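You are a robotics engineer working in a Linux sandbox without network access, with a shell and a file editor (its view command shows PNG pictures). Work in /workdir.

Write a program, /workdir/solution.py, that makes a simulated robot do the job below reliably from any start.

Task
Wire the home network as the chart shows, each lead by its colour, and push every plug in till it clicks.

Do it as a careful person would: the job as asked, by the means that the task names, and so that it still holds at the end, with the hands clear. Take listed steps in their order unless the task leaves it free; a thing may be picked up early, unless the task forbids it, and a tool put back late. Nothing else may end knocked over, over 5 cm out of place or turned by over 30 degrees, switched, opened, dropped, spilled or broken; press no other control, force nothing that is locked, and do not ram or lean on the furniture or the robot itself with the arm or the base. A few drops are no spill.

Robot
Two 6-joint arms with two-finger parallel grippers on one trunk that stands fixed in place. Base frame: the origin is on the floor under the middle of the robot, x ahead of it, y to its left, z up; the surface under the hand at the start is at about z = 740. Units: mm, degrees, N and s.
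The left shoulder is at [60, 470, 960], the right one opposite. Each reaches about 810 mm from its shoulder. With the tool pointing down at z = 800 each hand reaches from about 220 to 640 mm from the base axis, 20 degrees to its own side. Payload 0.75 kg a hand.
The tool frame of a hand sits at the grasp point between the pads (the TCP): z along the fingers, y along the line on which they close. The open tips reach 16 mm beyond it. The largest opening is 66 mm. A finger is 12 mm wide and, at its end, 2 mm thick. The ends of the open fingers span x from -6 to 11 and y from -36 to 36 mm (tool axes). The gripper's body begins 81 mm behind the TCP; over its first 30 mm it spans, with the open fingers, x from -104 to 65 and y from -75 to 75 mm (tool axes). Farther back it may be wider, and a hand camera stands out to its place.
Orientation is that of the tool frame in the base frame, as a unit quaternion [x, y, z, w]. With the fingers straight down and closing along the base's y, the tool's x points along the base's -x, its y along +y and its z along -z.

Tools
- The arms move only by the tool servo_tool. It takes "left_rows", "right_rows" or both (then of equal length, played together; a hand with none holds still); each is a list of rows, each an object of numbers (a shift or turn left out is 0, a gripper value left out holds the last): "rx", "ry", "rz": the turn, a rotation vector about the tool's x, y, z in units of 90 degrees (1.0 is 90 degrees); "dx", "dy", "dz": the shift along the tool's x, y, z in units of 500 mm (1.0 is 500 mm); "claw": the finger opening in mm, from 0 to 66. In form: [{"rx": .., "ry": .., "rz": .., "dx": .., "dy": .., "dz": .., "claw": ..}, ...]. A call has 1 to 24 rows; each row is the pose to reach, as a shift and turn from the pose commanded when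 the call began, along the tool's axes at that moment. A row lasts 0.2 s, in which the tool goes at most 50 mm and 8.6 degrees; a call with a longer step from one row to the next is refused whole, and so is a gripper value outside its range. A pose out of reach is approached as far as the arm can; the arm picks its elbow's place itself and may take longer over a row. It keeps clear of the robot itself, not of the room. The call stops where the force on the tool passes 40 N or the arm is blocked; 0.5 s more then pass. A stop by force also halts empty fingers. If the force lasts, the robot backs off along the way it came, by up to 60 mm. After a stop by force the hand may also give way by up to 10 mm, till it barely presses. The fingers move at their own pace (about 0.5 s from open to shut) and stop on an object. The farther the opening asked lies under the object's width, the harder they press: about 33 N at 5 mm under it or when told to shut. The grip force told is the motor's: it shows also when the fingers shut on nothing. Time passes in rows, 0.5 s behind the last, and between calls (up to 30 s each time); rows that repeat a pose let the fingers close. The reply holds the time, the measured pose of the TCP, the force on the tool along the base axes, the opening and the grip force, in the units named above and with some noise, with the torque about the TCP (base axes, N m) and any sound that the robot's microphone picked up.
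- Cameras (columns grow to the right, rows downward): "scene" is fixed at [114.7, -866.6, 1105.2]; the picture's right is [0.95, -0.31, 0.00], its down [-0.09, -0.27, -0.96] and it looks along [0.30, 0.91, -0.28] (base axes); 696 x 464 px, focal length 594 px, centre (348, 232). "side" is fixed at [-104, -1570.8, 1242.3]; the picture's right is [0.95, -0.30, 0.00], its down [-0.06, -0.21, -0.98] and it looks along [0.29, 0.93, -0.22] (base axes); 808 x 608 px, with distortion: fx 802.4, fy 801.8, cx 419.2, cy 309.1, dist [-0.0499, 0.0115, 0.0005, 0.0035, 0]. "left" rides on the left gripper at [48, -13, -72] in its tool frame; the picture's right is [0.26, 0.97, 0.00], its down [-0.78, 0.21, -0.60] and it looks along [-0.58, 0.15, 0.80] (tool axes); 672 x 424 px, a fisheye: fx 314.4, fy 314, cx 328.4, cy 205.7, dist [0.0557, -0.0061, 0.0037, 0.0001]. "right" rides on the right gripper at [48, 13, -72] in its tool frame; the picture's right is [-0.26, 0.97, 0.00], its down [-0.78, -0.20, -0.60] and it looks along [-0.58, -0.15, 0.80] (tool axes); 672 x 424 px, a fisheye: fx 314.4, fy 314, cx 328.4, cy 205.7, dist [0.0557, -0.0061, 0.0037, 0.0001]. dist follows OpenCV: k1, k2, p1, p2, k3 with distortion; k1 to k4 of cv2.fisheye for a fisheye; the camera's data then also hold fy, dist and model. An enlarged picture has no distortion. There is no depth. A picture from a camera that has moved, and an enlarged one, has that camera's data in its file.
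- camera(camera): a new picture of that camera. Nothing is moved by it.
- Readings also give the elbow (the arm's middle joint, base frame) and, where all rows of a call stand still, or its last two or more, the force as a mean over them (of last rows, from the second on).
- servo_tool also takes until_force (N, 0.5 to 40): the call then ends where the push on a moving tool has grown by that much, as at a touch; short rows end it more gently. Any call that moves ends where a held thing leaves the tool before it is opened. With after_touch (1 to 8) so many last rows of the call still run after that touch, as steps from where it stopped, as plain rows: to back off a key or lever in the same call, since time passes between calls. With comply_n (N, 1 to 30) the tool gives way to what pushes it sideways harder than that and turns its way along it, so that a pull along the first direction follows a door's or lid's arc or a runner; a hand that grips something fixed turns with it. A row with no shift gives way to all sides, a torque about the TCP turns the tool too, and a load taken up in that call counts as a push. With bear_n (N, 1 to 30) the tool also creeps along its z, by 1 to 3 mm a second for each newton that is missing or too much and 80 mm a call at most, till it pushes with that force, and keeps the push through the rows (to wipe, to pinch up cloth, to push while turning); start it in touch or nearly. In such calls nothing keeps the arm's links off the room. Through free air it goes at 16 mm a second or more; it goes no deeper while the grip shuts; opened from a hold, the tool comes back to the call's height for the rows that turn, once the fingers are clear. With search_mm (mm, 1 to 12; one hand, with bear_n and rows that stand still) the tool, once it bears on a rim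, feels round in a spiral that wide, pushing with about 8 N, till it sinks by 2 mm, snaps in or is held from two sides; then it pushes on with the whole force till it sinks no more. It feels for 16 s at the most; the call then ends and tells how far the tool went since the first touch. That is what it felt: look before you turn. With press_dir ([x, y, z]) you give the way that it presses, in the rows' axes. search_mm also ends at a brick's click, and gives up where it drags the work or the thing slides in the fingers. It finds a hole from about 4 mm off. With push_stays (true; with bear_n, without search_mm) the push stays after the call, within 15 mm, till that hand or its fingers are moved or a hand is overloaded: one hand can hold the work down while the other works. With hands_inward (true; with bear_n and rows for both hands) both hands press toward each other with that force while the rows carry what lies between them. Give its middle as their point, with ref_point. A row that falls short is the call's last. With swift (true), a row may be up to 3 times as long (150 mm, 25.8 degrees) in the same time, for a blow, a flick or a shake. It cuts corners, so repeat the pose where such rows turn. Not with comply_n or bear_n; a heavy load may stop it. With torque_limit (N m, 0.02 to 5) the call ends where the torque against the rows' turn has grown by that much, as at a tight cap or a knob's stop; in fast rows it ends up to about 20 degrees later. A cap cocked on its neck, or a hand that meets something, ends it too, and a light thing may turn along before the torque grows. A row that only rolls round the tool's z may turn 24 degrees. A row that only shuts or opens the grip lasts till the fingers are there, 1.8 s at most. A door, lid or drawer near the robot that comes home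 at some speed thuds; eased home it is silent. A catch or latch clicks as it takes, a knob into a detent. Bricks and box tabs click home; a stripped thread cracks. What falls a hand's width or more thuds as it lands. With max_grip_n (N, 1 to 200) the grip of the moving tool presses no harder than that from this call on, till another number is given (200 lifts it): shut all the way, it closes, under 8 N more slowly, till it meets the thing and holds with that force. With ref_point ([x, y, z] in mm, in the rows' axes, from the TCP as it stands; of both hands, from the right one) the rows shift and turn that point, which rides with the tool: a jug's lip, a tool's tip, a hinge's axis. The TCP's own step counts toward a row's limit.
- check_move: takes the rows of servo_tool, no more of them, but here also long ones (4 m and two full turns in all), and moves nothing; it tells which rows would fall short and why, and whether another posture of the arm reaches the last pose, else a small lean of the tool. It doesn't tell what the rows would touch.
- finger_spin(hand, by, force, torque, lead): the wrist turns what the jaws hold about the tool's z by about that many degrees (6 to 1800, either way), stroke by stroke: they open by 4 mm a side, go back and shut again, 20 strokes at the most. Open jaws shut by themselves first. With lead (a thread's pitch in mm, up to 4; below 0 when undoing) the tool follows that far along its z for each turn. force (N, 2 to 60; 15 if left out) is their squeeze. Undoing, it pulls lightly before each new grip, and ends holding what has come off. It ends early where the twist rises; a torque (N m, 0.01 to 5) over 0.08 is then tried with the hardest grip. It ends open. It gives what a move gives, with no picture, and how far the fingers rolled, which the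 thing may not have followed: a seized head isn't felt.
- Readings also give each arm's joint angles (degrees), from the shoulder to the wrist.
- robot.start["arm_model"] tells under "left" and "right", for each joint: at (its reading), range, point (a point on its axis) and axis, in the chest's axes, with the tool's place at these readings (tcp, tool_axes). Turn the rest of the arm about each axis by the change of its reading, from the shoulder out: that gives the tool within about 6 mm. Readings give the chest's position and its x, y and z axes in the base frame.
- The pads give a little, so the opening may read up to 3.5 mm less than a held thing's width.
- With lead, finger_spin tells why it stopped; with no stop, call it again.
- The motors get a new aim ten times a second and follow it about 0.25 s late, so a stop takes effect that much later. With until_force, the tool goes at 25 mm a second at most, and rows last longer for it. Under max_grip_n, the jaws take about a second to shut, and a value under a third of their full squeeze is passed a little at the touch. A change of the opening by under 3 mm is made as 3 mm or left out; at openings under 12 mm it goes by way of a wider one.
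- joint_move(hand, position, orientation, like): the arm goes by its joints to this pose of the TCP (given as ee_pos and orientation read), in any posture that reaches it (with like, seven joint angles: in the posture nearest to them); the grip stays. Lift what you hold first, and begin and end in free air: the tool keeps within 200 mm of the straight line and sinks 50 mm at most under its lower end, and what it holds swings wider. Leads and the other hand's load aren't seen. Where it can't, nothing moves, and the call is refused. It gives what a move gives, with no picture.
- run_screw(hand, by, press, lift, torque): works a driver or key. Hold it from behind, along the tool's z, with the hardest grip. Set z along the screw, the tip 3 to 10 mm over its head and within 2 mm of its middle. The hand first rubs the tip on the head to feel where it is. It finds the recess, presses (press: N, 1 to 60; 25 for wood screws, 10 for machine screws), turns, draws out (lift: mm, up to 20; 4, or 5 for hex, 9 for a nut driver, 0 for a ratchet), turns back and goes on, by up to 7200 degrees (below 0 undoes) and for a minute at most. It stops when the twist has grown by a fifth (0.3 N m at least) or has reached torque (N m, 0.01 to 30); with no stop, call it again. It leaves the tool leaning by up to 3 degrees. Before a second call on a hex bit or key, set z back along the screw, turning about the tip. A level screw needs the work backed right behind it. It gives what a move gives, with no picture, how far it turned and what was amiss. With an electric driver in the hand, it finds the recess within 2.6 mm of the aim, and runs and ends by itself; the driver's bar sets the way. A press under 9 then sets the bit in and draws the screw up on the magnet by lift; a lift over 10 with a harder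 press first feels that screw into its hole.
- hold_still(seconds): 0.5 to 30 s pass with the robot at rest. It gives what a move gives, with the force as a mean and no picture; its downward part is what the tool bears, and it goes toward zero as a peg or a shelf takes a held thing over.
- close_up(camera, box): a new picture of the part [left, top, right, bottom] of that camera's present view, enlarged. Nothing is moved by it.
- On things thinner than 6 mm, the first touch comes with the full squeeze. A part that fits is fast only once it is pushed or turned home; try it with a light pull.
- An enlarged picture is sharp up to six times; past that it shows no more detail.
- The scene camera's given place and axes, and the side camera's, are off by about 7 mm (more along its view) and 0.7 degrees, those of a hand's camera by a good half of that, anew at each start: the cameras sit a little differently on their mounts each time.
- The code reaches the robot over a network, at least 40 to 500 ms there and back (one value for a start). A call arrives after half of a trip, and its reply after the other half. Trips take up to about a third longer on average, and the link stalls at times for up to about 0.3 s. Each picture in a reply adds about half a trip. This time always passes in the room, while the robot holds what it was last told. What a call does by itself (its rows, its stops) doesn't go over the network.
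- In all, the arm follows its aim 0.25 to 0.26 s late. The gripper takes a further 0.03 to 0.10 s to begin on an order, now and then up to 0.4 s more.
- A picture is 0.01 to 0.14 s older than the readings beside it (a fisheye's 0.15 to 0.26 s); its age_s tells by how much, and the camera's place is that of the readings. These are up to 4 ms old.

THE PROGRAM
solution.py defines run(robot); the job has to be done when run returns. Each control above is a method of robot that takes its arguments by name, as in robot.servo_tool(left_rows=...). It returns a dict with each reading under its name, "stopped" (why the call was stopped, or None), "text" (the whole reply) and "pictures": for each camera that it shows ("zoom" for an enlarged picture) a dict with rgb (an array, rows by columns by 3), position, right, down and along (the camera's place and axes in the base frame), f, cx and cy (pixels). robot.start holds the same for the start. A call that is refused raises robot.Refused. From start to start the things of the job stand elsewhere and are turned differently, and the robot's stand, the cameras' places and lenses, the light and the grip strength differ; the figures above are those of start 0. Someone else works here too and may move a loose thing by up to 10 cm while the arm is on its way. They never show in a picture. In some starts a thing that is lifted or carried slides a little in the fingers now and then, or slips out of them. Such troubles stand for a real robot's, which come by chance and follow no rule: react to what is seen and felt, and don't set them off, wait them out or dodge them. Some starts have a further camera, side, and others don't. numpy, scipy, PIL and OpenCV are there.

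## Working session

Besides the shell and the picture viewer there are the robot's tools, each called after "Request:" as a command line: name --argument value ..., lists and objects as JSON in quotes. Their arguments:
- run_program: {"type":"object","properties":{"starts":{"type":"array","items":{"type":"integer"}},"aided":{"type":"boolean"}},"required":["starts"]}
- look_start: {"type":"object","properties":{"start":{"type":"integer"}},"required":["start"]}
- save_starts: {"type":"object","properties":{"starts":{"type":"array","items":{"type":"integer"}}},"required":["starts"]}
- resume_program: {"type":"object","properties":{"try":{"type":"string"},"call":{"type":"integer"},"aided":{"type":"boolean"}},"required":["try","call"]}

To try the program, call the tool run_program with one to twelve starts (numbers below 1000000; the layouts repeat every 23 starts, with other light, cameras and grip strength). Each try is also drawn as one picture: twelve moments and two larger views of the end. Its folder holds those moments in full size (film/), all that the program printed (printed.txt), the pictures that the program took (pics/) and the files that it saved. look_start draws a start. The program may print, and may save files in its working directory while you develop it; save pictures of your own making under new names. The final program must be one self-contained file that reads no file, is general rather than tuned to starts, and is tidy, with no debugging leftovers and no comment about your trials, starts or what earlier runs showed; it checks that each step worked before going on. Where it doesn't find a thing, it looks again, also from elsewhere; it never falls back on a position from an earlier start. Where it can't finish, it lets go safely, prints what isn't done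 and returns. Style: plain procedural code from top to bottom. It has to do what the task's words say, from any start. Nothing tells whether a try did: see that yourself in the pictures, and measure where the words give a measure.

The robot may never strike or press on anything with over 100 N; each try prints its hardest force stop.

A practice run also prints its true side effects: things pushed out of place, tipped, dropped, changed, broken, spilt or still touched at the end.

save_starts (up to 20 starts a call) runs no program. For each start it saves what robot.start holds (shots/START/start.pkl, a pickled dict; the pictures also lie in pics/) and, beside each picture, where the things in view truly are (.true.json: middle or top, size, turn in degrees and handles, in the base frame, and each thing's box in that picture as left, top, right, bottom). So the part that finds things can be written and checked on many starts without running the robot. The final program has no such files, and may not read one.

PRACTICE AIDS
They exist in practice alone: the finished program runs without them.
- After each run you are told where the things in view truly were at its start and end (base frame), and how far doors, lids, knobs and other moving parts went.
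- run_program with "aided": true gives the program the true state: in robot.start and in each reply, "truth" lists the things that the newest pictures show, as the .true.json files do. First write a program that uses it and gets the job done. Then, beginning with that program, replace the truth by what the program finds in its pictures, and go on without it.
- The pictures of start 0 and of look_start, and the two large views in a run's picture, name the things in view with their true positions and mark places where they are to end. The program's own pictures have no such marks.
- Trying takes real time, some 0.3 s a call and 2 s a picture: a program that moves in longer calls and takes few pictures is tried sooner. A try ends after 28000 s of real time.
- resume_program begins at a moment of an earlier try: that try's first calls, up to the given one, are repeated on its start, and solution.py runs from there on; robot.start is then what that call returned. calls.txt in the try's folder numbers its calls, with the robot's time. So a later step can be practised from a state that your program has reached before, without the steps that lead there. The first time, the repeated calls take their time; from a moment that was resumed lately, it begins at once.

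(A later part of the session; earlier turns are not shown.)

```bash
cd /workdir; cat src/c_*.py src/d_*.py src/e_*.py
```

```text
# The row of devices. Its frame is the frame of the whole job: x = 0 on the fronts, y = 0 in the middle of the
# router, z = 0 on the table.
SOCKET_NAMES = ["modem LINE", "modem LAN", "router WAN", "router 1", "router 2", "router 3",
                "backup drive", "phone adapter", "doorbell hub"]
SOCKET_Z = 33.0
SOCKETS = np.array([[0, y, SOCKET_Z] for y in (240, 180, 75, 25, -25, -75, -180, -285, -385)])
ON_DARK_CASE = np.array([0, 0, 1, 1, 1, 1, 1, 0, 0], bool)
CASES = [(325, 395, 56), (145, 275, 61.6), (-110, 110, 61.6), (-222.5, -137.5, 76.7), (-325, -245, 61.6),
         (-425, -345, 61.6)]
CASE_FRONT, CASE_BACK, CASE_BOTTOM, CASE_ROUNDING = 0.5, 85.0, 12.4, 3.2


def socket_marks(pic, pose, mask):
    """Dark holes in lighter frames, seen on the plane of the fronts."""
    y, z = np.arange(620, -620, -1.0), np.arange(150, -80, -1.0)
    uv = project(pic, pose, np.stack(np.broadcast_arrays(0.0, y[None], z[:, None]), -1))
    grey = cv2.cvtColor(pic["rgb"], cv2.COLOR_RGB2GRAY).astype(np.float32)
    img = np.log(sample(grey, uv) + 25)
    seen = sample((~mask).astype(np.uint8), uv, cv2.INTER_NEAREST, 0)

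    def mean(w, h, right=0, down=0):
        return np.roll(cv2.blur(img, (w, h)), (-down, -right), (0, 1))

    frame = np.array([mean(3, 9, -9), mean(3, 9, 9), mean(13, 3, 0, -7), mean(13, 3, 0, 7)])
    collar = np.array([mean(5, 9, -7), mean(5, 9, 7), mean(9, 3, 0, -6), mean(9, 3, 0, 6)])
    score = np.maximum(frame.min(0) - mean(9, 5) - 0.5 * np.ptp(frame, axis=0),
                       collar.min(0) - mean(3, 3) - np.ptp(collar, axis=0))
    score *= cv2.erode(seen, np.ones((15, 19), np.uint8), borderValue=0)
    i, j = np.nonzero((score == cv2.dilate(score, np.ones((15, 15), np.uint8))) & (score > 0.12))
    best = np.argsort(-score[i, j])[:14]
    i, j = i[best], j[best]
    dark = np.minimum(mean(3, 9, -15), mean(3, 9, 15))[i, j] - frame.mean(0)[i, j] < -0.15
    return np.c_[y[j], z[i]], uv[i, j], score[i, j], dark


def match_sockets(pic, pose, mask, doubt):
    """The few camera poses that best explain the socket marks."""
    yz, uv, score, dark = socket_marks(pic, pose, mask)
    fits = dark[:, None] == ON_DARK_CASE[None]

    def expected(x):
        return project(pic, shifted(pose, x), SOCKETS)

    matches = []
    for mark, socket in zip(*np.nonzero(fits)):
        if abs(yz[mark, 0] - SOCKETS[socket, 1]) > 3 * doubt[1] + 70 or abs(yz[mark, 1] - SOCKET_Z) > 85:
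            continue
        marks, sockets, x = [mark], [socket], np.zeros(6)
        x[1] = SOCKETS[socket, 1] - yz[mark, 0]

        def miss(x):
            return np.r_[(expected(x)[sockets] - uv[marks]).ravel() / 1.5, x / doubt]

        while True:
            x = least_squares(miss, x, 3)
            u, J = jacobian(expected, x)
            known = np.diag(doubt ** -2) + np.einsum("kia,kib->ab", J[sockets], J[sockets]) / 1.5 ** 2
            spread = J @ np.linalg.inv(known) @ J.transpose(0, 2, 1) + 4 * np.eye(2)
            d = uv[:, None] - u[None]
            far = np.einsum("aki,kij,akj->ak", d, np.linalg.inv(spread), d)
            far[~fits] = far[marks] = far[:, sockets] = 99
            if far.min() > 9:
                break
            a, k = np.unravel_index(far.argmin(), far.shape)
            marks.append(a)
            sockets.append(k)
        total = (20 * np.minimum(score[marks], 0.5) + 4).sum() - (miss(x) ** 2).sum()
        matches.append((total, x))
    best = []
    for total, x in sorted(matches, key=lambda m: -m[0]):
        if total > 0 and len(best) < 3 and all(np.linalg.norm(x[:3] - other[:3]) > 8 for other in best):
            best.append(x)
    return [shifted(pose, x) for x in best]


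def row_edges(eye, filled):
    """Samples on the row's visible edges: place, direction, outward normal, polarity, weight, spread."""
    out = []

    def add(a, b, count, normal, polarity, weight, spread, rounding=0.0):
        P, t = np.linspace(a, b, count), unit(np.subtract(b, a))
        n = np.tile(normal, (count, 1))
        if rounding:
            n = unit(np.cross(t, P - eye))
            n *= np.sign(n @ normal)[:, None]
        out.append(np.c_[P + rounding * n, np.tile(t, (count, 1)), n, np.tile([polarity, weight, spread], (count, 1))])

    for k, (_, y, z) in enumerate(SOCKETS):
        rings = [(11.15, 9.15, -1, 1.0) if ON_DARK_CASE[k] else (11.15, 9.15, 1, 0.7)]
        if k > 0 and k not in filled:
            rings.append((6.5, 4.5, 1, 1.0))
        for w, h, polarity, weight in rings:
            for s in (-1, 1):
                if k not in filled or s > 0:
                    add((0, y - w + 2, z + s * h), (0, y + w - 2, z + s * h), 5, s * Z, polarity, weight, 0.3)
                if k not in filled:
                    add((0, y + s * w, z - h + 2), (0, y + s * w, z + h - 2), 4, s * Y, polarity, weight, 0.3)
    r, m = CASE_ROUNDING, 7
    front, back, bottom = CASE_FRONT + r, CASE_BACK - r, CASE_BOTTOM
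    for y0, y1, top in CASES:
        count = int((y1 - y0) / 13)
        add((front, y0 + m, bottom + r), (front, y1 - m, bottom + r), count, -X - Z, 0, 0.3, 0.5, r)
        if eye[2] > top + 8:
            add((back, y0 + m, top - r), (back, y1 - m, top - r), count, X + Z, 0, 0.6, 0.5, r)
        for y, s in ((y0 + r, -1), (y1 - r, 1)):
            beside = (eye[1] - y) * s
            if beside < -2:
                add((front, y, bottom + m), (front, y, top - m), 5, s * Y - X, 0, 0.6, 0.5, r)
                if eye[2] > top + 8:
                    add((m, y, top - r), (back - m, y, top - r), 6, s * Y + Z, 0, 0.6, 0.5, r)
            if beside > 28:
                add((back, y, bottom + m), (back, y, top - m), 4, s * Y + X, 0, 0.6, 0.5, r)
    E = np.vstack(out)
    d = E[:, :3] - eye
    for y0, y1, top in CASES:
        a, b = ([2, y0 + 2, 14] - eye) / d, ([CASE_BACK - 2, y1 - 2, top - 2] - eye) / d
        enter, leave = np.minimum(a, b).max(1), np.maximum(a, b).min(1)
        E[(enter < leave) & (enter < 0.97), 10] = 0
    E = E[E[:, 10] > 0]
    return E[:, :3], E[:, 3:6], E[:, 6:9], E[:, 9], E[:, 10], E[:, 11]


def in_view(mask, uv, border=4):
    h, w = mask.shape
    u, v = np.round(uv).astype(int).T
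    ok = (u > border) & (u < w - 1 - border) & (v > border) & (v < h - 1 - border)
    ok[ok] = ~mask[v[ok], u[ok]]
    return ok


def fit_row(shots, pose, prior, doubt, filled, reaches):
    """Refine a camera pose on the row's edges in its shots (picture, mask).

    Gives the pose, the number of edge samples that fit and their share.
    """
    hits, share = 0, 0.0
    for reach in reaches:
        P, T, N, polarity, weight, spread = row_edges(pose[1], filled)
        samples = []
        for pic, mask in shots:
            zoom = pic["f"] / 314
            uv = project(pic, pose, P)
            t = unit(project(pic, pose, P + 0.2 * T) - uv)
            n = np.c_[t[:, 1], -t[:, 0]]
            scale = ((project(pic, pose, P + 0.2 * N) - uv) * n).sum(1) / 0.2
            n *= np.sign(scale)[:, None]
            ok = in_view(mask, uv) & ((P - pose[1]) @ pose[0][:, 2] > 10) & ((abs(scale) > 0.6) | (polarity == 0))
            if ok.sum() < 4:
                continue
            offset, strength = find_edges(pic["rgb"].astype(np.float32), uv[ok], n[ok], polarity[ok],
                                          reach * zoom, 0.8 * zoom ** 0.5)
            near = np.clip(200 / np.linalg.norm(P[ok] - pose[1], axis=1), 0, 1)
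            trust = weight[ok] * near * np.clip(strength / 6, 0, 1) * (strength > 2)
            samples.append((pic, P[ok], n[ok], uv[ok] + n[ok] * offset[:, None], trust, spread[ok] * zoom ** 0.6))
        if sum(len(s[1]) for s in samples) < 12:
            return pose, 0, 0.0
        trust = np.concatenate([s[4] for s in samples])

        def miss(x):
            return np.concatenate([((project(pic, shifted(pose, x), Q) - found) * n).sum(1) / width
                                   for pic, Q, n, found, _, width in samples]) / max(1, reach / 2)

        def stray(x):
            R, p = shifted(pose, x)
            return np.r_[p - prior[1], angles(R @ prior[0].T)] / doubt

        x = np.zeros(6)
        for _ in range(3):
            w = 0.5 * trust / np.sqrt(1 + miss(x) ** 2)
            x = least_squares(lambda x: np.r_[miss(x) * w, stray(x)], x, 1)
        good = (abs(miss(x)) < 2.2) & (trust > 0)
        hits, share = int(good.sum()), float(good.mean())
        pose = shifted(pose, x)
    return pose, hits, share


def locate(shots, prior, doubt, filled):
    """The camera's pose in the row's frame: the best of the guesses, each refined on the edges."""
    guesses = [prior] + match_sockets(shots[0][0], prior, shots[0][1], doubt)
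    guesses += [(prior[0], prior[1] + reach * doubt[2] * np.array(way)) for reach in (1, -1, 2, -2)
                for way in ((1, 1, 0), (1, -1, 0), (0, 0, 1), (1, 0, 0), (0, 1, 0))]
    fits = [fit_row(shots[:1], guess, prior, doubt, filled, (8, 5, 3, 2)) for guess in guesses]
    best = max(fits, key=lambda fit: fit[1] * fit[2])
    return fit_row(shots, best[0], prior, doubt, filled, (2, 1.5))


COLOURS = ["white", "yellow", "blue", "green", "red"]


def lead_strengths(rgb, table):
    """For each lead colour a picture that is near 0 on the table and near 1 on that lead; and the brightness."""
    img = rgb.astype(np.float32)
    wood = img[table & (img[..., 0] > img[..., 1]) & (img[..., 1] > 1.08 * img[..., 2])]
    if len(wood) < 500:
        wood = img[table] if table.any() else img.reshape(-1, 3)
    wood = np.median(wood[wood[:, 1] >= np.median(wood[:, 1])], axis=0) + 1
    r, g, b = np.moveaxis(img / wood, 2, 0)
    headroom = float(np.clip((255 / wood[2] - 1) / 0.9, 0.22, 1))
    gain = 1 / max(headroom, 0.6)
    lead = {"white": np.minimum(b - r, 2.5 * (r - 0.42 * b)) / (0.55 * headroom),
            "yellow": np.maximum(np.minimum(r, g) - b - 2.2 * np.maximum(r - g, 0), -0.05) * gain / 0.62,
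            "blue": np.minimum(b - 1.6 * r, 1.6 * (b - g)) * gain / 1.1 + 0.15,
            "green": np.minimum(g - r, 2.0 * (g - b)) * gain / 0.65,
            "red": (r - np.maximum(g, b)) * gain / 0.7}
    return lead, np.maximum(np.maximum(r, g), b)


# A plug in its own frame: x toward the nose, z up.
BODY_BACK, BODY_FRONT, BODY_HALF, BODY_ROUNDING = -14.0, 12.0, 7.5, 2.0
BOOT_END, BOOT_RADII = -24.0, (4.75, 3.0)
NOSE_TIP = 24.0
NOSE_TIPS = {colour: NOSE_TIP - 3 * (colour == "white") for colour in COLOURS}


def plug_outline(eye):
    """Samples on the outline of body and boot as seen from eye: place, direction and outward normal."""
    r = BODY_ROUNDING
    half = np.array([(BODY_FRONT - BODY_BACK) / 2, BODY_HALF, BODY_HALF]) - r
    middle = X * (BODY_FRONT + BODY_BACK) / 2
    out = []
    for t, a, b in ((X, Y, Z), (Y, Z, X), (Z, X, Y)):
        length = half @ t - 0.5
        for u, v in ((a, b), (-a, b), (a, -b), (-a, -b)):
            centre = middle + half * (u + v)
            n = unit(np.cross(t, centre - eye))
            n *= np.sign(n @ (u + v))
            if min(n @ u, n @ v) > -0.03:
                s = np.linspace(-length, length, int(length) + 1)[:, None]
                out.append(np.c_[centre + r * n + s * t, np.tile(np.r_[t, n], (len(s), 1))])
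    slope = (BOOT_RADII[0] - BOOT_RADII[1]) / (BODY_BACK - BOOT_END)
    lean = slope * (eye[0] - BODY_BACK + BOOT_RADII[0] / slope) / np.hypot(eye[1], eye[2])
    if abs(lean) < 0.95:
        for side in (-1, 1):
            phi = np.arctan2(eye[2], eye[1]) + side * np.arccos(lean)
            n = np.array([0, np.cos(phi), np.sin(phi)])
            P = np.linspace(X * BODY_BACK + BOOT_RADII[0] * n, X * BOOT_END + BOOT_RADII[1] * n, 9)[1:-1]
            out.append(np.c_[P, np.tile(np.r_[unit(P[0] - P[-1]), unit(n - slope * X)], (len(P), 1))])
    E = np.vstack(out)
    E = E[~meets_plug(eye, E[:, :3] + 0.8 * E[:, 6:])]
    return E[:, :3], E[:, 3:6], E[:, 6:]


def meets_plug(eye, P):
    """Whether the sight lines from eye through the points P meet the body, the boot or the lead's first bit."""
    d = P - eye
    d[abs(d) < 1e-6] = 1e-6
    half = BODY_HALF - 0.4 * BODY_ROUNDING
    a, b = ([BODY_BACK + 0.5, -half, -half] - eye) / d, ([BODY_FRONT - 0.5, half, half] - eye) / d
    hit = np.minimum(a, b).max(1) < np.maximum(a, b).min(1)
    x = np.linspace(BODY_BACK, BOOT_END - 20, 32)
    radius = np.interp(x, [BOOT_END - 1, BOOT_END, BODY_BACK], [2.5, BOOT_RADII[1], BOOT_RADII[0]])
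    across = np.linalg.norm(np.cross((x[:, None] * X - eye)[None], unit(d)[:, None]), axis=2)
    return hit | (across < radius).any(1)


def fit_plug(views, colour, plug, prior, doubt, reaches):
    """Refine a plug's pose on its outline in the views. Gives the pose and the share of the outline that fits.

    The doubt about the prior is given along and about the prior's own axes, the reaches in mm.
    """
    share = 0.0
    for reach in reaches:
        samples = []
        for view in views:
            pic, camera = view["pic"], view["camera"]
            local = chain(inverse(plug), camera)
            P, T, N = plug_outline(local[1])
            uv = project(pic, local, P)
            t = unit(project(pic, local, P + 0.2 * T) - uv)
            n = np.c_[t[:, 1], -t[:, 0]]
            scale = ((project(pic, local, P + 0.2 * N) - uv) * n).sum(1) / 0.2
            n *= np.sign(scale)[:, None]
            scale = float(np.median(abs(scale)))
            ok = in_view(view["mask"], uv)
            if ok.sum() < 8:
                continue
            P, uv, n = P[ok], uv[ok], n[ok]
            blur = max(0.8, 0.25 * scale)
            offset, strength = find_edges(view["hue"][colour], uv, n, -1, max(reach * scale, 1.5), blur)
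            strength = np.clip((strength * np.hypot(blur, 1.2) - 0.04) / 0.08, 0, 1)
            samples.append((pic, camera, P, n, uv + n * offset[:, None], strength, scale))
        if not samples:
            return plug, 0.0
        spread = np.concatenate([np.full(len(s[2]), max(reach / 5, 0.15, 0.3 / s[6])) for s in samples])
        strength = np.concatenate([s[5] for s in samples])
        leeway = np.concatenate([np.full(len(s[2]), 0.3 + 0.9 / s[6]) for s in samples])

        def miss(x):
            back = inverse(shifted(plug, x))
            return np.concatenate([((project(pic, chain(back, camera), P) - found) * n).sum(1) / scale
                                   for pic, camera, P, n, found, _, scale in samples]) / spread

        def stray(x):
            R, p = chain(inverse(prior), shifted(plug, x))
            return np.r_[p, angles(R)] / doubt

        x = np.zeros(6)
        for _ in range(3):
            w = 0.5 * strength / np.sqrt(1 + miss(x) ** 2)
            x = least_squares(lambda x: np.r_[miss(x) * w, stray(x)], x, 1)
        share = float((strength * (abs(miss(x)) * spread < leeway)).mean())
        plug = shifted(plug, x)
    return plug, share


def plug_score(view, colour, plug, shifts):
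    """How well the plug, moved by each of the shifts, explains the lead's colour in the view."""
    R, p = plug
    P, _, N = plug_outline(R.T @ (view["camera"][1] - p))
    boot = np.linspace(X * (BODY_BACK - 4), X * (BOOT_END - 8), 6)
    nose = np.array([[x, y, 4.0] for x in (NOSE_TIP - 2, NOSE_TIP + 3) for y in (-3, 0, 3)])
    points = np.vstack([P - 1.6 * N, P + 1.6 * N, boot, nose]) @ R.T + p
    uv = project(view["pic"], view["camera"], points[None] + shifts[:, None])
    value = sample(view["presence"][colour], uv, outside=0.4)
    k = len(P)
    return (value[:, :k].mean(1) - value[:, k:2 * k].mean(1)
            + 0.25 * (value[:, 2 * k:-len(nose)].mean(1) - value[:, -len(nose):].mean(1)))


def make_view(pic, camera, mask, table):
    """A picture with its camera's pose and the lead colours found in it."""
    lead, brightness = lead_strengths(pic["rgb"], table & ~mask)
    zoom = pic["f"] / 314
    soft = {c: cv2.GaussianBlur(lead[c], (0, 0), 0.7 * zoom ** 0.5) for c in COLOURS}
    coloured = {c: soft[c] > 0.35 for c in COLOURS[1:]}
    soft["white"][grow(coloured["blue"] | coloured["green"], 2 * zoom ** 0.5)] = 0
    presence = {}
    for c in COLOURS:
        unknown = mask | np.any([m for k, m in coloured.items() if k != c], axis=0)
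        presence[c] = np.where(unknown, np.float32(0.4), np.clip((soft[c] - 0.15) / 0.5, 0, 1))
    hue = {c: lead[c] * (2.0 if c in ("white", "blue") else 1.3) / (brightness + 0.15) for c in COLOURS}
    return {"pic": pic, "camera": camera, "mask": mask, "hue": hue, "soft": soft, "presence": presence}


def table_pixels(pic, camera, depth=235):
    """The pixels that look onto the table in front of the row, up to a depth from it."""
    h, w = pic["rgb"].shape[:2]
    d = rays(pic, np.stack(np.meshgrid(np.arange(0, w, 4.0), np.arange(0, h, 4.0)), -1)) @ camera[0].T
    P = camera[1] - d * (camera[1][2] / np.minimum(d[..., 2:], -1e-3))
    on = (P[..., 0] > -depth) & (P[..., 0] < -15) & (abs(P[..., 1]) < 600)
    return cv2.resize(on.astype(np.uint8), (w, h), interpolation=cv2.INTER_NEAREST) > 0


def find_plugs(view, colour):
    """The plugs of a colour that lie on the table in this view, best first: pose and score."""
    pic, camera = view["pic"], view["camera"]
    x, y = np.arange(-330.0, -14.0), np.round(camera[1][1]) + np.arange(-400.0, 400.0)
    grid = np.stack(np.broadcast_arrays(x[:, None], y[None], BODY_HALF), -1)
    uv = project(pic, camera, grid)
    top = sample(np.where(view["mask"], 0, np.clip(view["soft"][colour], 0, 0.7) / 0.7), uv, outside=0)
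    top[np.linalg.norm(grid - camera[1], axis=2) > min(2.6 * camera[1][2], 420) + 40] = 0
    blob = cv2.GaussianBlur(top, (0, 0), 4.5)
    thick = blob - 0.7 * cv2.GaussianBlur(top, (0, 0), 14)
    i, j = np.nonzero((thick == cv2.dilate(thick, np.ones((13, 13), np.uint8))) & (blob > 0.45) & (thick > 0.25))
    shifts = np.array([[a, b, 0] for a in np.arange(-7.5, 8, 1.5) for b in np.arange(-7.5, 8, 1.5)])
    arc = np.array([turn(Z * yaw) @ X * 27 for yaw in range(-70, 71, 4)])
    found = []
    for k in np.argsort(-thick[i, j])[:6]:
        best = (-1, None)
        for yaw in range(0, 360, 10):
            plug = (turn(Z * yaw), grid[i[k], j[k]])
            score = plug_score(view, colour, plug, shifts)
            if score.max() > best[0]:
                best = (score.max(), (plug[0], plug[1] + shifts[score.argmax()]))
        plug, share = fit_plug([view], colour, best[1], best[1], np.array([5, 5, 0.7, 2, 2, 15]), (2.5, 1.5, 1.0))
        runs_on = sample(view["presence"][colour], project(pic, camera, arc @ plug[0].T + plug[1])[None]).max()
        score = plug_score(view, colour, plug, np.zeros((1, 3)))[0] - 0.5 * max(runs_on - 0.4, 0)
        found.append({"colour": colour, "pose": plug, "share": share, "score": float(score)})
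    found.sort(key=lambda f: -f["score"])
    return [f for k, f in enumerate(found)
            if all(np.linalg.norm(f["pose"][1] - g["pose"][1]) > 12 for g in found[:k])]


def passes_under(lower, upper):
    """Given where two leads show in a picture: where the first goes out of sight under the other and comes out again."""
    count, label, stats, _ = cv2.connectedComponentsWithStats(lower.astype(np.uint8))
    label = np.where((stats[:, cv2.CC_STAT_AREA] > 25)[label], label, 0).astype(np.float32)
    cover = grow(upper, 2) & (label == 0)
    high, low = label, np.where(label > 0, label, count)
    for _ in range(13):
        high, low = np.where(cover, cv2.dilate(high, None), high), np.where(cover, cv2.erode(low, None), low)
    return cover & (high > low)


def lead_pixels(view):
    """For each colour, where its lead shows in front of the row. White lies apart from the rest and is left out."""
    free = table_pixels(view["pic"], view["camera"], 450) & ~view["mask"]
    shown = {colour: (view["soft"][colour] > 0.35) & (colour != "white") for colour in COLOURS}
    for colour in ("green", "red"):
        shown[colour] |= (view["soft"][colour] > 0.15) & (cv2.blur(view["hue"][colour], (3, 3)) > 0.6)
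    return [shown[colour] & free for colour in COLOURS]


def layering(views):
    """over[a, b]: whether lead a is seen to lie on lead b."""
    votes = np.zeros((len(COLOURS), len(COLOURS)))
    for shown in map(lead_pixels, views):
        votes += [[a is not b and passes_under(b, a).any() for b in shown] for a in shown]
    return (votes > 0) & (votes >= votes.T / 2)
```

```bash
cd /workdir; cat src/f_*.py src/g_*.py
```

```text
TABLE_HEIGHT = 740.0
CARRY_HEIGHT = 80.0
FREE_HEIGHT = 120.0


def note(hand, reply):
    name = hand["name"]
    hand["read"] = (Rotation.from_quat(reply[name + "_orientation"]).as_matrix(), np.array(reply[name + "_ee_pos"], float))
    hand["gap"] = reply[name + "_finger_gap"]
    hand["force"] = np.array(reply[name + "_force"], float)
    hand["clicked"] |= any(word in str(reply.get("heard", "")) for word in ("snap", "click"))


def make_hand(robot, name):
    """What is known of one arm. Its readings give the tool's pose in the row's frame by a turn and a shift.

    These change with the posture; fixes holds those that were seen, each with the tool's pose at the time.
    """
    model = robot.start["arm_model"][name]
    chest = np.array(robot.start["chest position"], float)
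    shoulder, elbow, wrist, tcp = (np.array(p, float) for p in (*(model["point"][k] for k in (1, 3, 5)), model["tcp"]))
    hand = {"robot": robot, "name": name, "side": 1 if name == "left" else -1, "shoulder": chest + shoulder,
            "links": np.linalg.norm([elbow - shoulder, wrist - elbow, tcp - wrist], axis=1),
            "turn": np.eye(3), "shift": np.array([-500.0, 0, -TABLE_HEIGHT]), "fixes": [], "held": None,
            "clicked": False}
    note(hand, robot.start)
    pic = robot.start["pictures"][name]
    hand["mount"] = calibrate_mount(pic, chain(inverse(hand["read"]), given_pose(pic)), hand["gap"])
    return hand


def tool_pose(hand):
    return hand["turn"] @ hand["read"][0], hand["read"][1] + hand["shift"]


def unlike(a, b):
    """How far apart two poses are, a degree counting as 4 mm."""
    return np.linalg.norm(a[1] - b[1]) + 4 * np.linalg.norm(angles(a[0] @ b[0].T))


def recall(hand, pose):
    """Take up the fix that was seen nearest to a tool pose."""
    if hand["fixes"]:
        _, hand["turn"], hand["shift"] = min(hand["fixes"], key=lambda fix: unlike(fix[0], pose))


def bears(hand):
    return hand["force"][2] > 5


def lookout(hand, x, y, z, pitch, yaw=0):
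    """A tool pose given in the base frame, y toward the hand's own side and yaw away from it, in the row's frame."""
    return hand["turn"] @ tool_axes(pitch, -yaw * hand["side"]), np.array([x, y * hand["side"], z]) + hand["shift"]


def strain(hand, pose):
    """How awkward a tool pose is for the arm; infinite where it is out of reach."""
    R, p = hand["turn"].T @ pose[0], pose[1] - hand["shift"]
    upper, fore, last = hand["links"]
    span = p - last * R[:, 2] - hand["shoulder"]
    length = np.linalg.norm(span)
    slack = upper + fore - length
    if slack < 14 or length < 150 or span[0] < 40:
        return np.inf
    side = unit(np.cross(Z, span))
    dip = np.degrees(np.arccos((fore ** 2 + length ** 2 - upper ** 2) / (2 * fore * length)))
    forearm = turn(side * dip) @ span / length
    M = np.c_[np.cross(side, forearm), side, forearm].T @ R
    roll, bend, spin = np.degrees([np.arctan2(M[1, 2], M[0, 2]), np.arccos(M[2, 2]), np.arctan2(M[2, 1], -M[2, 0])])
    if abs(spin) > 163 or abs(roll) > 135 or bend > 115:
        return np.inf
    return (max(0, 55 - slack) / 25) ** 2 + (max(0, 24 - bend) / 12) ** 2 + (max(0, abs(roll) - 70) / 30) ** 2


def send(hand, rows, **options):
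    reply = hand["robot"].servo_tool(**{hand["name"] + "_rows": rows}, **options)
    note(hand, reply)
    return reply


def follow(hand, ends, pace):
    """Move the tool in one call through the ends (shift and turn, in the row's axes). False where it was stopped."""
    R = tool_pose(hand)[0]
    rows, last = [], np.zeros(6)
    for end in ends:
        count = int(max(1, np.ceil(np.linalg.norm((end - last)[:3]) / pace), np.ceil(np.linalg.norm((end - last)[3:]) / 6)))
        for x in np.linspace(last, end, count + 1)[1:]:
            rows.append(dict(zip(("dx", "dy", "dz", "rx", "ry", "rz"), np.r_[x[:3] @ R / 500, x[3:] @ R / 90].tolist())))
        last = end
    return len(rows) < 24 and not send(hand, rows + rows[-1:])["stopped"]


def nudge(hand, shift, spin=(0, 0, 0), pace=30.0):
    """Shift and turn the tool, both given in the row's axes. False where it was stopped."""
    parts = int(max(np.linalg.norm(shift) / pace, np.linalg.norm(spin) / 6) / 22) + 1
    return all(follow(hand, [np.r_[shift, spin] / parts], pace) for _ in range(parts))


def offset_to(hand, pose):
    R, p = tool_pose(hand)
    return pose[1] - p, angles(pose[0] @ R.T)


def go(hand, pose, within, tries=3, pace=30.0):
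    """Bring the tool near a pose, making up for the joints' give, or down till it bears. False where it was stopped."""
    for k in range(tries):
        shift, spin = offset_to(hand, pose)
        if bears(hand) and shift[2] < 1:
            break
        if np.linalg.norm(spin) < max(1.0, within / 3):
            if np.linalg.norm(shift) < within:
                break
            spin = spin * (k == 0)
        if not nudge(hand, shift, spin, pace):
            return False
    return True


def swing(hand, shift, spin, back):
    """A small move that arrives from the side back. The joints' friction then leaves the same lag each time."""
    pace = max(9.0, np.linalg.norm(shift + back) / 12)
    return follow(hand, [np.r_[shift + back, spin], np.r_[shift, spin]], pace)


def approach(hand, pose, back, within, tries=4):
    """Bring the tool exactly to a pose that is near, arriving from the side back. False where it was stopped."""
    for k in range(tries):
        shift, spin = offset_to(hand, pose)
        askew = k == 0 or np.linalg.norm(spin) > 1.3
        if not askew and np.linalg.norm(shift) < within:
            break
        if not swing(hand, shift, spin * askew, back):
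            return False
    return True


def travel(hand, pose, height, within=6.0, pace=40.0):
    """Go to a pose without sinking under height on the way there. False where it was stopped."""
    R, p = tool_pose(hand)
    if p[2] < height - 12 and not go(hand, (R, np.r_[p[:2], height]), 12, 2, min(pace, 20)):
        return False
    recall(hand, pose)
    if pose[1][2] < height - 12 and not go(hand, (pose[0], np.r_[pose[1][:2], height]), 12, 2, pace):
        return False
    return go(hand, pose, within, 3, pace)


def outward(hand):
    """The level way from the shoulder to the tool."""
    return (hand["read"][1] - hand["shoulder"]) * [1, 1, 0]


def give(hand, force):
    """How far a force on the tool pushes it off its command, as the joints are soft."""
    arm = outward(hand)
    axes, reach = np.array([unit(np.cross(Z, arm)), unit(arm), Z]), np.linalg.norm(arm) / 550
    softness = np.array([[3.0 * reach ** 2, 0, 0], [0, 0.9, 0.9 * reach], [0, 0.9 * reach, 1.7 * reach ** 2]])
    return axes.T @ softness @ axes @ force


def unload(hand):
    """Take back the part of the command that only strains the arm against what the tool bears on."""
    for _ in range(4):
        if np.linalg.norm(hand["force"]) < 8 and not bears(hand):
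            break
        nudge(hand, 0.8 * give(hand, hand["force"]), pace=12)


def set_fingers(hand, opening):
    send(hand, [{"claw": float(opening)}] * 3)


def take_picture(hand, around=None, size=200):
    """A picture of the hand's camera, or an enlarged one around a point of the row's frame."""
    if around is None:
        hand["lens"] = hand["robot"].camera(camera=hand["name"])["pictures"][hand["name"]]
        return hand["lens"]
    h, w = hand["lens"]["rgb"].shape[:2]
    uv = project(hand["lens"], chain(tool_pose(hand), hand["mount"]), around)
    left, top = np.clip(uv - size / 2, 0, [w - size, h - size]).astype(int).tolist()
    return hand["robot"].close_up(camera=hand["name"], box=[left, top, left + size, top + size])["pictures"]["zoom"]


def hand_view(hand, pic):
    camera = chain(tool_pose(hand), hand["mount"])
    mask = finger_mask(pic, hand["mount"], hand["gap"] + 1.2 * (hand["gap"] < 18), 1.5)
    return make_view(pic, camera, mask, table_pixels(pic, camera))


def row_mask(hand, pic):
    """What hides the row in a picture: the fingers, the held plug and whatever has a lead's colour."""
    mask = finger_mask(pic, hand["mount"], hand["gap"]).astype(np.uint8)
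    rgb = cv2.blur(pic["rgb"], (3, 3)).astype(np.float32)
    mask |= (rgb.min(2) < 0.27 * rgb.max(2)) & (rgb.max(2) > 90)
    if hand["held"] is not None:
        R, p = chain(inverse(hand["mount"]), hand["held"])
        for x0, x1, half in ((BODY_BACK, BODY_FRONT, BODY_HALF), (0, NOSE_TIP, 5), (-60, 0, 4.5)):
            corners = np.array([[x, y, z] for x in (x0, x1) for y in (-half, half) for z in (-half, half)])
            fill_hull(mask, pic, corners @ R.T + p)
    return grow(mask, 1.5 * pic["f"] / 314)


def look(hand, filled, around=None, size=200, least=30, doubt=None):
    """Take a picture, and an enlarged one if asked, and correct the tool's pose on the row where that is seen."""
    pics = [take_picture(hand)]
    if around is not None:
        pics.append(take_picture(hand, around, size))
    tool = tool_pose(hand)
    if doubt is None:
        known = min(unlike(fix[0], tool) for fix in hand["fixes"])
        doubt = min(1.2 + known / 70 + tool[1][2] / 130, 6) * np.repeat([1, 0.28], 3)
    prior = chain(tool, hand["mount"])
    camera, hits, share = locate([(pic, row_mask(hand, pic)) for pic in pics], prior, np.array(doubt, float), filled)
    located = hits >= least and share > 0.6
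    if located:
        R, p = chain(camera, inverse(hand["mount"]))
        hand["turn"], hand["shift"] = R @ hand["read"][0].T, p - hand["read"][1]
        hand["fixes"] = [fix for fix in hand["fixes"] if unlike(fix[0], (R, p)) > 30]
        hand["fixes"].append(((R, p), hand["turn"], hand["shift"]))
    return pics, located


def park(hand):
    """Open fingers, high up on the hand's own side."""
    travel(hand, lookout(hand, 290, 310, 1000, 0), FREE_HEIGHT, 15, 45)
    if hand["gap"] < 60:
        set_fingers(hand, 66)


def find_row(hands):
    """Find where the row of devices stands, for each hand in turn."""
    doubt = (30, 90, 10, 3, 3, 3)
    for hand in hands:
        park(hand)
    for hand in hands:
        for place in ((340, 90, 900, 30), (320, 200, 920, 25), (300, 40, 950, 25), (360, 140, 860, 32)):
            travel(hand, lookout(hand, *place), FREE_HEIGHT, 12)
            located = look(hand, [], least=110, doubt=doubt)[1]
            if located:
                break
        park(hand)
        if not located:
            return False
        hands[-1]["shift"] = hand["shift"]
        doubt = (12, 12, 10, 3, 3, 3)
    return True


def chart_order(pic, camera):
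    """The colours of the eight coloured lead ends on the chart, from left to right; None where they don't show."""
    y, z = np.arange(480, -480, -1.5)[None], np.arange(250, 50, -2.0)[:, None]
    votes = {}
    for slope in (-0.08, 0, 0.08):
        plane = np.stack(np.broadcast_arrays(190 + 0.45 * z, y, z + slope * y), -1)
        img = cv2.blur(sample(pic["rgb"], project(pic, camera, plane), outside=0).astype(np.float32), (1, 3)) + 8
        paper = cv2.morphologyEx(img, cv2.MORPH_CLOSE, np.ones((1, 15), np.uint8))
        r, g, b = np.moveaxis(img / paper, 2, 0)
        ink = np.array([np.minimum(r, g) - b, b - np.maximum(r, g), 1.5 * (g - np.maximum(r, b)), r - np.maximum(g, b)])
        strength = ink.max(0) * (paper.min(2) > 0.6 * paper.max(2))
        peaks = (strength > 0.16) & (strength == cv2.dilate(strength, np.ones((1, 11), np.uint8)))
        for line, ends in zip(ink.argmax(0), peaks):
            if np.bincount(line[ends], minlength=4).tolist() == [2] * 4:
                order = tuple(COLOURS[1 + k] for k in line[ends])
                votes[order] = votes.get(order, 0) + 1
    best = max(votes, key=votes.get, default=None)
    return best if best and votes[best] >= max(5, 0.8 * sum(votes.values())) else None


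def read_chart(hands):
    """For each lead colour its sockets. The chart lists the sockets in the row's own order; white takes the first."""
    for place in ((400, 190, 1020, 58, 22), (440, 100, 1040, 50, 0), (430, 120, 980, 62, 10)):
        for hand in hands:
            travel(hand, lookout(hand, *place), FREE_HEIGHT, 15)
            pic = take_picture(hand)
            order = chart_order(pic, chain(tool_pose(hand), hand["mount"]))
            park(hand)
            if order:
                return {c: [k for k, end in enumerate(("white",) + order) if end == c] for c in COLOURS}
    return None


PITCHES = (20, 25, 30, 35, 40)
BEST_GRIP = {"along": -3.0, "tip": 1.5, "opening": 30.0}


def heading(pose):
    return float(np.degrees(np.arctan2(pose[0][1, 0], pose[0][0, 0])))


def level(pose):
    return turn(Z * heading(pose)), np.r_[pose[1][:2], BODY_HALF]


def grip_pose(grip, pitch, backward=False):
    """The tool in the frame of a plug that it grips: the pads' middle at along, their lowest corner at tip."""
    s, c = np.sin(np.radians(pitch)), np.cos(np.radians(pitch))
    ahead = (11 * s - 3.9 * c) * (-1 if backward else 1)
    height = grip["tip"] - BODY_HALF + 16.2 * c + max(8.7 * s, -0.9 * s)
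    return tool_axes(pitch, 180 * backward), np.array([grip["along"] - ahead, 0, height])


def hover_pose(tool):
    """Where the hand looks at a plug from before it goes down to this tool pose."""
    return tool[0], tool[1] + 55 * Z + 22 * unit(tool[0][:, 0] * [1, 1, 0])


def seated(socket):
    return np.eye(3), SOCKETS[socket] - BODY_FRONT * X


def crowding(views, plug, grip):
    """The share of the room that a grip needs which other leads and plugs take up."""
    inner = grip["opening"] / 2
    beside = [[x * (5.5 + 0.2 * (z - grip["tip"])), side * y, z - BODY_HALF]
              for side in (-1, 1) for x in np.linspace(-1, 1, 5) for z in (grip["tip"] + 3, 12, 17)
              for y in np.linspace(BODY_HALF + 2.5, inner + 2 + 0.3 * z, 4)]
    above = [[x, y, BODY_HALF + 2] for x in np.linspace(-8, 8, 7) for y in (-5, 0, 5)]
    P = np.array(beside + above) + grip["along"] * X
    taken = np.full(len(P), np.inf)
    for view in views:
        local = chain(inverse(plug["pose"]), view["camera"])
        uv = project(view["pic"], local, P)
        others = np.max([sample(view["soft"][c], uv[None])[0] for c in COLOURS[1:] if c != plug["colour"]], axis=0)
        if plug["colour"] != "white":
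            own = sample(view["soft"][plug["colour"]], uv[None])[0]
            inside = meets_plug(local[1], P - 2 * np.sign(P) * Y) | meets_plug(local[1], P)
            others = np.maximum(others, own * ~inside)
        seen = in_view(view["mask"], uv)
        taken[seen] = np.minimum(taken[seen], others[seen] > 0.35)
    return float(np.where(np.isinf(taken), 0.1, taken).mean())


def choose_grip(views, plug):
    """The grip that meets the least of other leads, and what it costs."""
    options = []
    for along, dislike in ((-3, 0), (-0.5, 0.2), (-6, 0.2), (-9, 0.8), (3, 1.4), (7, 1.6), (-14, 2.2), (13, 2.5), (-18, 3.5)):
        for tip in (1.5, 5.5):
            for opening in (30.0, 22.0):
                grip = {"along": float(along), "tip": tip, "opening": opening}
                options.append((25 * crowding(views, plug, grip) + dislike + 0.5 * (tip > 2) + 0.2 * (opening < 25), grip))
    return min(options, key=lambda option: option[0])


def fit_loose(view, colour, pose):
    """A loose plug's pose in a close view. It may lie flat, or rolled or propped up by a cord."""
    best, share = fit_plug([view], colour, pose, level(pose), np.array([5, 5, 1.5, 5, 4, 8]), (2.0, 1.2, 0.7, 0.7))
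    if share < 0.8:
        sight = unit(pose[1] - view["camera"][1])
        for roll, tilt, lift in ((0, 0, 4), (-22, 0, 2), (22, 0, 2), (-40, 0, 3), (40, 0, 3), (0, 15, 5), (0, -15, 5), (0, 0, 10)):
            start = level(pose)[0] @ turn([roll, tilt, 0]), level(pose)[1] + sight * lift / sight[2]
            other = fit_plug([view], colour, start, start, np.array([6, 6, 5, 15, 12, 12]), (3.0, 2.0, 1.2, 0.7, 0.7))
            if other[1] > share + 0.08 and other[0][1][2] > BODY_HALF - 2:
                best, share = other
    return best


def hover_over(hand, plug, pitch, backward, filled):
    """Look at a plug from just above it. Gives it as it is now seen, or None where it is no longer there."""
    colour, pose = plug["colour"], plug["pose"]
    for attempt in range(2):
        hover = hover_pose(chain(level(pose), grip_pose(BEST_GRIP, pitch, backward)))
        if not np.isfinite(strain(hand, hover)) or not travel(hand, hover, FREE_HEIGHT, 7):
            return None
        wide, close = (hand_view(hand, pic) for pic in look(hand, filled, around=pose[1], size=150)[0])
        near = [f for view in (close, wide) for f in find_plugs(view, colour)
                if f["score"] > 0.45 and f["share"] > 0.25 and np.linalg.norm(f["pose"][1] - pose[1]) < 35]
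        if not near:
            return None
        found = max(near, key=lambda f: f["score"] + f["share"] - np.linalg.norm(f["pose"][1] - pose[1]) / 40)["pose"]
        if attempt or np.linalg.norm(found[1] - pose[1]) < 12 and abs(heading(chain(inverse(pose), found))) < 15:
            return {"colour": colour, "pose": fit_loose(close, colour, found), "views": [wide]}
        pose = found


def close_on(hand, colour, pose, tool, opening):
    """Bring the open fingers down to a tool pose, with a last look at the plug on the way, and shut them on it."""
    R, p = tool
    if not np.isfinite(strain(hand, tool)):
        return False
    set_fingers(hand, opening)
    if not approach(hand, (R, p + 22 * Z), 22 * Z, 1.5):
        return False
    close = hand_view(hand, take_picture(hand, pose[1], 180))
    again, share = fit_plug([close], colour, pose, pose, np.array([2.5, 2.5, 0.7, 3, 2, 3]), (3.0, 1.5, 0.7, 0.7))
    if share < 0.35:
        return False
    p = p + (again[1] - pose[1]) * [1, 1, 0]
    if not swing(hand, p + 1.5 * Z - tool_pose(hand)[1], np.zeros(3), 38 * Z):
        return False
    for _ in range(2):
        above = tool_pose(hand)[1][2] - p[2]
        if above > 1.0 and not bears(hand) and not nudge(hand, -min(above, 5) * Z):
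            return False
    unload(hand)
    expected = chain(inverse(tool_pose(hand)), again)
    set_fingers(hand, 0)
    if not 4 < hand["gap"] < 16.5:
        set_fingers(hand, opening)
        return False
    hand["held"], hand["colour"] = square_in_fingers(expected), colour
    return True


def pick_up(hand, plug, pitch, backward, filled):
    """Grip a plug and lift it. The plug's pose in the tool frame is then in hand["held"]."""
    seen = hover_over(hand, plug, pitch, backward, filled)
    if seen is None:
        return False
    pose = seen["pose"]
    grip = choose_grip(seen["views"], seen)[1]
    R, p = level(pose)
    tool = chain((R, p + max(pose[1][2] - BODY_HALF - 1, 0) * Z), grip_pose(grip, pitch, backward))
    if not close_on(hand, plug["colour"], pose, tool, grip["opening"]):
        return False
    out = R[:, 0] * (-25 if grip["along"] < -4 else 0)
    return follow(hand, [np.r_[out + 14 * Z, 0, 0, 0], np.r_[out + 36 * Z, 0, 0, 0]], 12)


def carries_cord(hand):
    """Whether another lead lies on the held plug, between the fingers."""
    pic = take_picture(hand, held_pose(hand)[1], 170)
    measure_held(hand, pic)
    view = hand_view(hand, pic)
    top = np.array([[x, y, BODY_HALF] for x in range(-13, 12, 2) for y in range(-5, 6, 2)], float)
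    uv = project(pic, chain(inverse(hand["held"]), hand["mount"]), top)
    others = np.max([sample(view["soft"][c], uv[None])[0] for c in COLOURS[1:] if c != hand["colour"]], axis=0)
    return (others > 0.35).mean() > 0.12


def square_in_fingers(held):
    """The nearest pose with the plug midway between the pads and its sides flat on them."""
    x = unit(held[0][:, 0] * [1, 0, 1])
    y = Y * np.sign(held[0][1, 1])
    return np.c_[x, y, np.cross(x, y)], held[1] * [1, 0, 1]


def measure_held(hand, pic):
    """Fit the held plug in an enlarged picture, trying other poses where it has slipped. True where it was found."""
    view, colour = dict(hand_view(hand, pic), camera=hand["mount"]), hand["colour"]
    prior = square_in_fingers(hand["held"])

    def fit(start, doubt, reaches, bonus):
        held, share = fit_plug([view], colour, start, start, np.array(doubt), reaches)
        return share + plug_score(view, colour, held, np.zeros((1, 3)))[0] + bonus, share, held

    fits = [fit(prior, [1.5, 0.3, 1.0, 1, 3, 1], (2.0, 1.0, 0.6, 0.6), 0.25)]
    if fits[0][1] < (0.55 if colour == "white" else 0.8):
        fits += [fit(chain(prior, (turn(Y * tilt), X * along)), [4.5, 0.3, 3, 1, 12, 1], (3.0, 2.0, 1.0, 0.6, 0.6), 0)
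                 for tilt in (-35, -22, -10, 0, 10, 22) for along in (-4, 0, 4)]
    _, share, held = max(fits, key=lambda fit: fit[0])
    if share > 0.45:
        hand["held"] = held
    return share > 0.45


def held_pose(hand):
    return chain(tool_pose(hand), hand["held"])


def for_plug(hand, pose):
    """The tool pose that brings the held plug to a pose."""
    return chain(pose, inverse(hand["held"]))


def nose(hand):
    R, p = held_pose(hand)
    return p + NOSE_TIPS[hand["colour"]] * R[:, 0]


def fit_to_insert(hand, socket):
    """Whether the plug is held well enough, and so that the fingers stay clear of the device."""
    R, p = tool = for_plug(hand, seated(socket))
    front = np.linspace([-0.9, 0, 16.2], [-29, 0, -60], 30) @ R.T + p
    top = next(top for y0, y1, top in CASES if y0 < SOCKETS[socket, 1] < y1)
    lowest = min(front[0, 2], (R @ [8.7, 0, 16.2] + p)[2])
    return (12.5 < hand["gap"] < 15.5 and front[front[:, 2] < top, 0].max() < -3.5 and front[0, 0] > -18
            and lowest < SOCKET_Z and np.isfinite(strain(hand, tool)))


def line_up(hand, aim):
    """Bring the nose just in front of a point on the fronts, each time from straight ahead of it."""
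    for gap in (6.0, 3.0) + (2.5,) * 7:
        error = aim - gap * X - nose(hand)
        if gap < 3 and abs(error[0]) < 2 and np.linalg.norm(error[1:]) < 0.7:
            break
        if not swing(hand, error * [0.9, 0.7, 0.6], np.zeros(3), -28 * X):
            return False
    return True


def enter(hand, socket, attempt):
    """Slide the nose into the mouth of a socket. True once it is in.

    On the rim the nose slips down and away from the shoulder, so it is aimed a little above the mouth and short of it.
    """
    away = np.clip(2.2 * unit(outward(hand))[1], -1, 1)
    short, above, sideways = ((1.0, 0.6, 0), (2.2, 1.4, 0), (1.2, 1.6, -1.0), (2.2, 0.6, 1.0))[attempt]
    if not line_up(hand, SOCKETS[socket] + [0, sideways - short * away, above]):
        return False
    for _ in range(2):
        nudge(hand, X * (5 - nose(hand)[0]), pace=2)
        if nose(hand)[0] > 2.2 or np.linalg.norm(nose(hand) - SOCKETS[socket]) > 3.5:
            break
    if nose(hand)[0] < 2.2 and attempt > 1:
        send(hand, [{}] * 6, bear_n=10, search_mm=4, press_dir=(X @ tool_pose(hand)[0]).tolist())
    return nose(hand)[0] > 2.2 and np.linalg.norm((nose(hand) - SOCKETS[socket])[1:]) < 3.5


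def push_home(hand):
    """Push the held plug straight into its socket, step by step harder and rocking it lightly, till it clicks."""
    straight = held_pose(hand)[0]
    for step, force in enumerate((10, 14, 17, 20, 23, 26, 28, 30, 31, 31, 31, 31)):
        if hand["clicked"] or hand["gap"] < 10 or step > 3 and nose(hand)[0] < 4.2:
            break
        wanted = np.array([-force, 0, 2.5 * (-1) ** step])
        spin = np.clip(angles(straight @ held_pose(hand)[0].T), -3, 3)
        nudge(hand, give(hand, np.clip(hand["force"] - wanted, -7, 7)), spin, pace=4)
    unload(hand)
    return hand["clicked"]


def scout(hand, socket, pitch, filled):
    """Take a fix in front of a socket while the open fingers still leave a wide view of the row."""
    R, p = chain(seated(socket), grip_pose(BEST_GRIP, pitch))
    for back, above in ((55, 25), (75, 45)):
        if travel(hand, (R, p + [-back, 0, above]), FREE_HEIGHT, 8) and look(hand, filled, around=SOCKETS[socket])[1]:
            break


def insert(hand, socket, filled):
    """Carry the held plug to a socket and push it home. True once it has clicked."""
    def before(gap, above=0.0):
        return for_plug(hand, (np.eye(3), SOCKETS[socket] + [-NOSE_TIPS[hand["colour"]] - gap, 0, above]))

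    if not travel(hand, before(45, 28), CARRY_HEIGHT, 8, 25):
        return False
    pics, located = look(hand, filled, around=held_pose(hand)[1], size=170)
    if not (measure_held(hand, pics[1]) and fit_to_insert(hand, socket)):
        return False
    for attempt in range(4):
        if not approach(hand, before(13 + 7 * (attempt % 2) * (not located)), -28 * X, 2.0):
            return False
        pics, located = look(hand, filled, around=(held_pose(hand)[1] + SOCKETS[socket]) / 2)
        if not (measure_held(hand, pics[1]) and fit_to_insert(hand, socket)):
            return False
        if attempt == 0 and not located:
            continue
        if np.linalg.norm(angles(held_pose(hand)[0])) > 2 and not approach(hand, before(13), -28 * X, 2.0):
            return False
        if not line_up(hand, socket):
            return False
        clicked = push_home(hand, attempt > 0)
        unload(hand)
        if clicked:
            return True
        if hand["gap"] < 10 or not nudge(hand, -X * (max(nose(hand)[0], 0) + 22), pace=6):
            return False
    return False


def let_go(hand, opening, back):
    """Open the fingers, draw them back a little and lift them clear; open them wide where a cord clings to them."""
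    unload(hand)
    set_fingers(hand, opening)
    hand["held"] = None
    follow(hand, [np.r_[back + 4 * Z, 0, 0, 0], np.r_[back + 60 * Z, 0, 0, 0]], 10)
    if hand["force"][2] < -5.5:
        nudge(hand, -30 * Z, pace=10)
        set_fingers(hand, 66)
        nudge(hand, 40 * Z, pace=10)


def put_down(hand, spot, height):
    """Carry the held plug at a height to a pose on the table and leave it there. False where the way was barred."""
    R, p = for_plug(hand, spot)
    lowest = min((R @ [x, 0, 16.2])[2] for x in (-0.9, 8.7)) + p[2]
    p = p + Z * max(1.0, 2.0 - lowest)
    if not travel(hand, (R, p + 25 * Z), height, 6, 25):
        return False
    go(hand, (R, p), 2.0, 3, 10)
    let_go(hand, 28, np.zeros(3))
    return True


def seat_pitch(hand, socket):
    return min(PITCHES, key=lambda pitch: socket_cost(hand, socket, pitch))


def view_seat(hand, socket, colour, filled):
    """Look at a socket from above. Gives the pose of the plug in it, or None where it holds none."""
    home = seated(socket)
    seen = []
    for back, aside, height in ((30, 0, 85), (45, 15, 85), (60, 30, 120)):
        place = home[1] + [-back, aside * hand["side"], height]
        travel(hand, (tool_axes(seat_pitch(hand, socket)), place), FREE_HEIGHT, 8)
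        pics, located = look(hand, filled, around=home[1], size=150)
        view = hand_view(hand, pics[1])
        pose, share = max((fit_plug([view], colour, (home[0], home[1] - out * X), home, np.array([6, 1, 0.5, 2, 3, 2]),
                                    (4, 2, 1, 0.7, 0.7)) for out in (0, 6)), key=lambda fit: fit[1])
        if located and share > 0.6 and is_home(pose):
            return pose
        if share > 0.4:
            seen.append((located + share, pose))
    return max(seen, key=lambda fit: fit[0], default=(0, None))[1]


def is_home(pose):
    return pose[1][0] > -BODY_FRONT - 2.0


def push_again(hand, socket, colour, pose):
    """Grip a plug that stands a little out of its socket and push it home."""
    if close_on(hand, colour, pose, chain((np.eye(3), pose[1]), grip_pose(BEST_GRIP, seat_pitch(hand, socket))), 26):
        for force in (10, 18, 24, 30):
            if press(hand, force, comply_n=3):
                break
        unload(hand)
    let_go(hand, 32, -18 * X)
```

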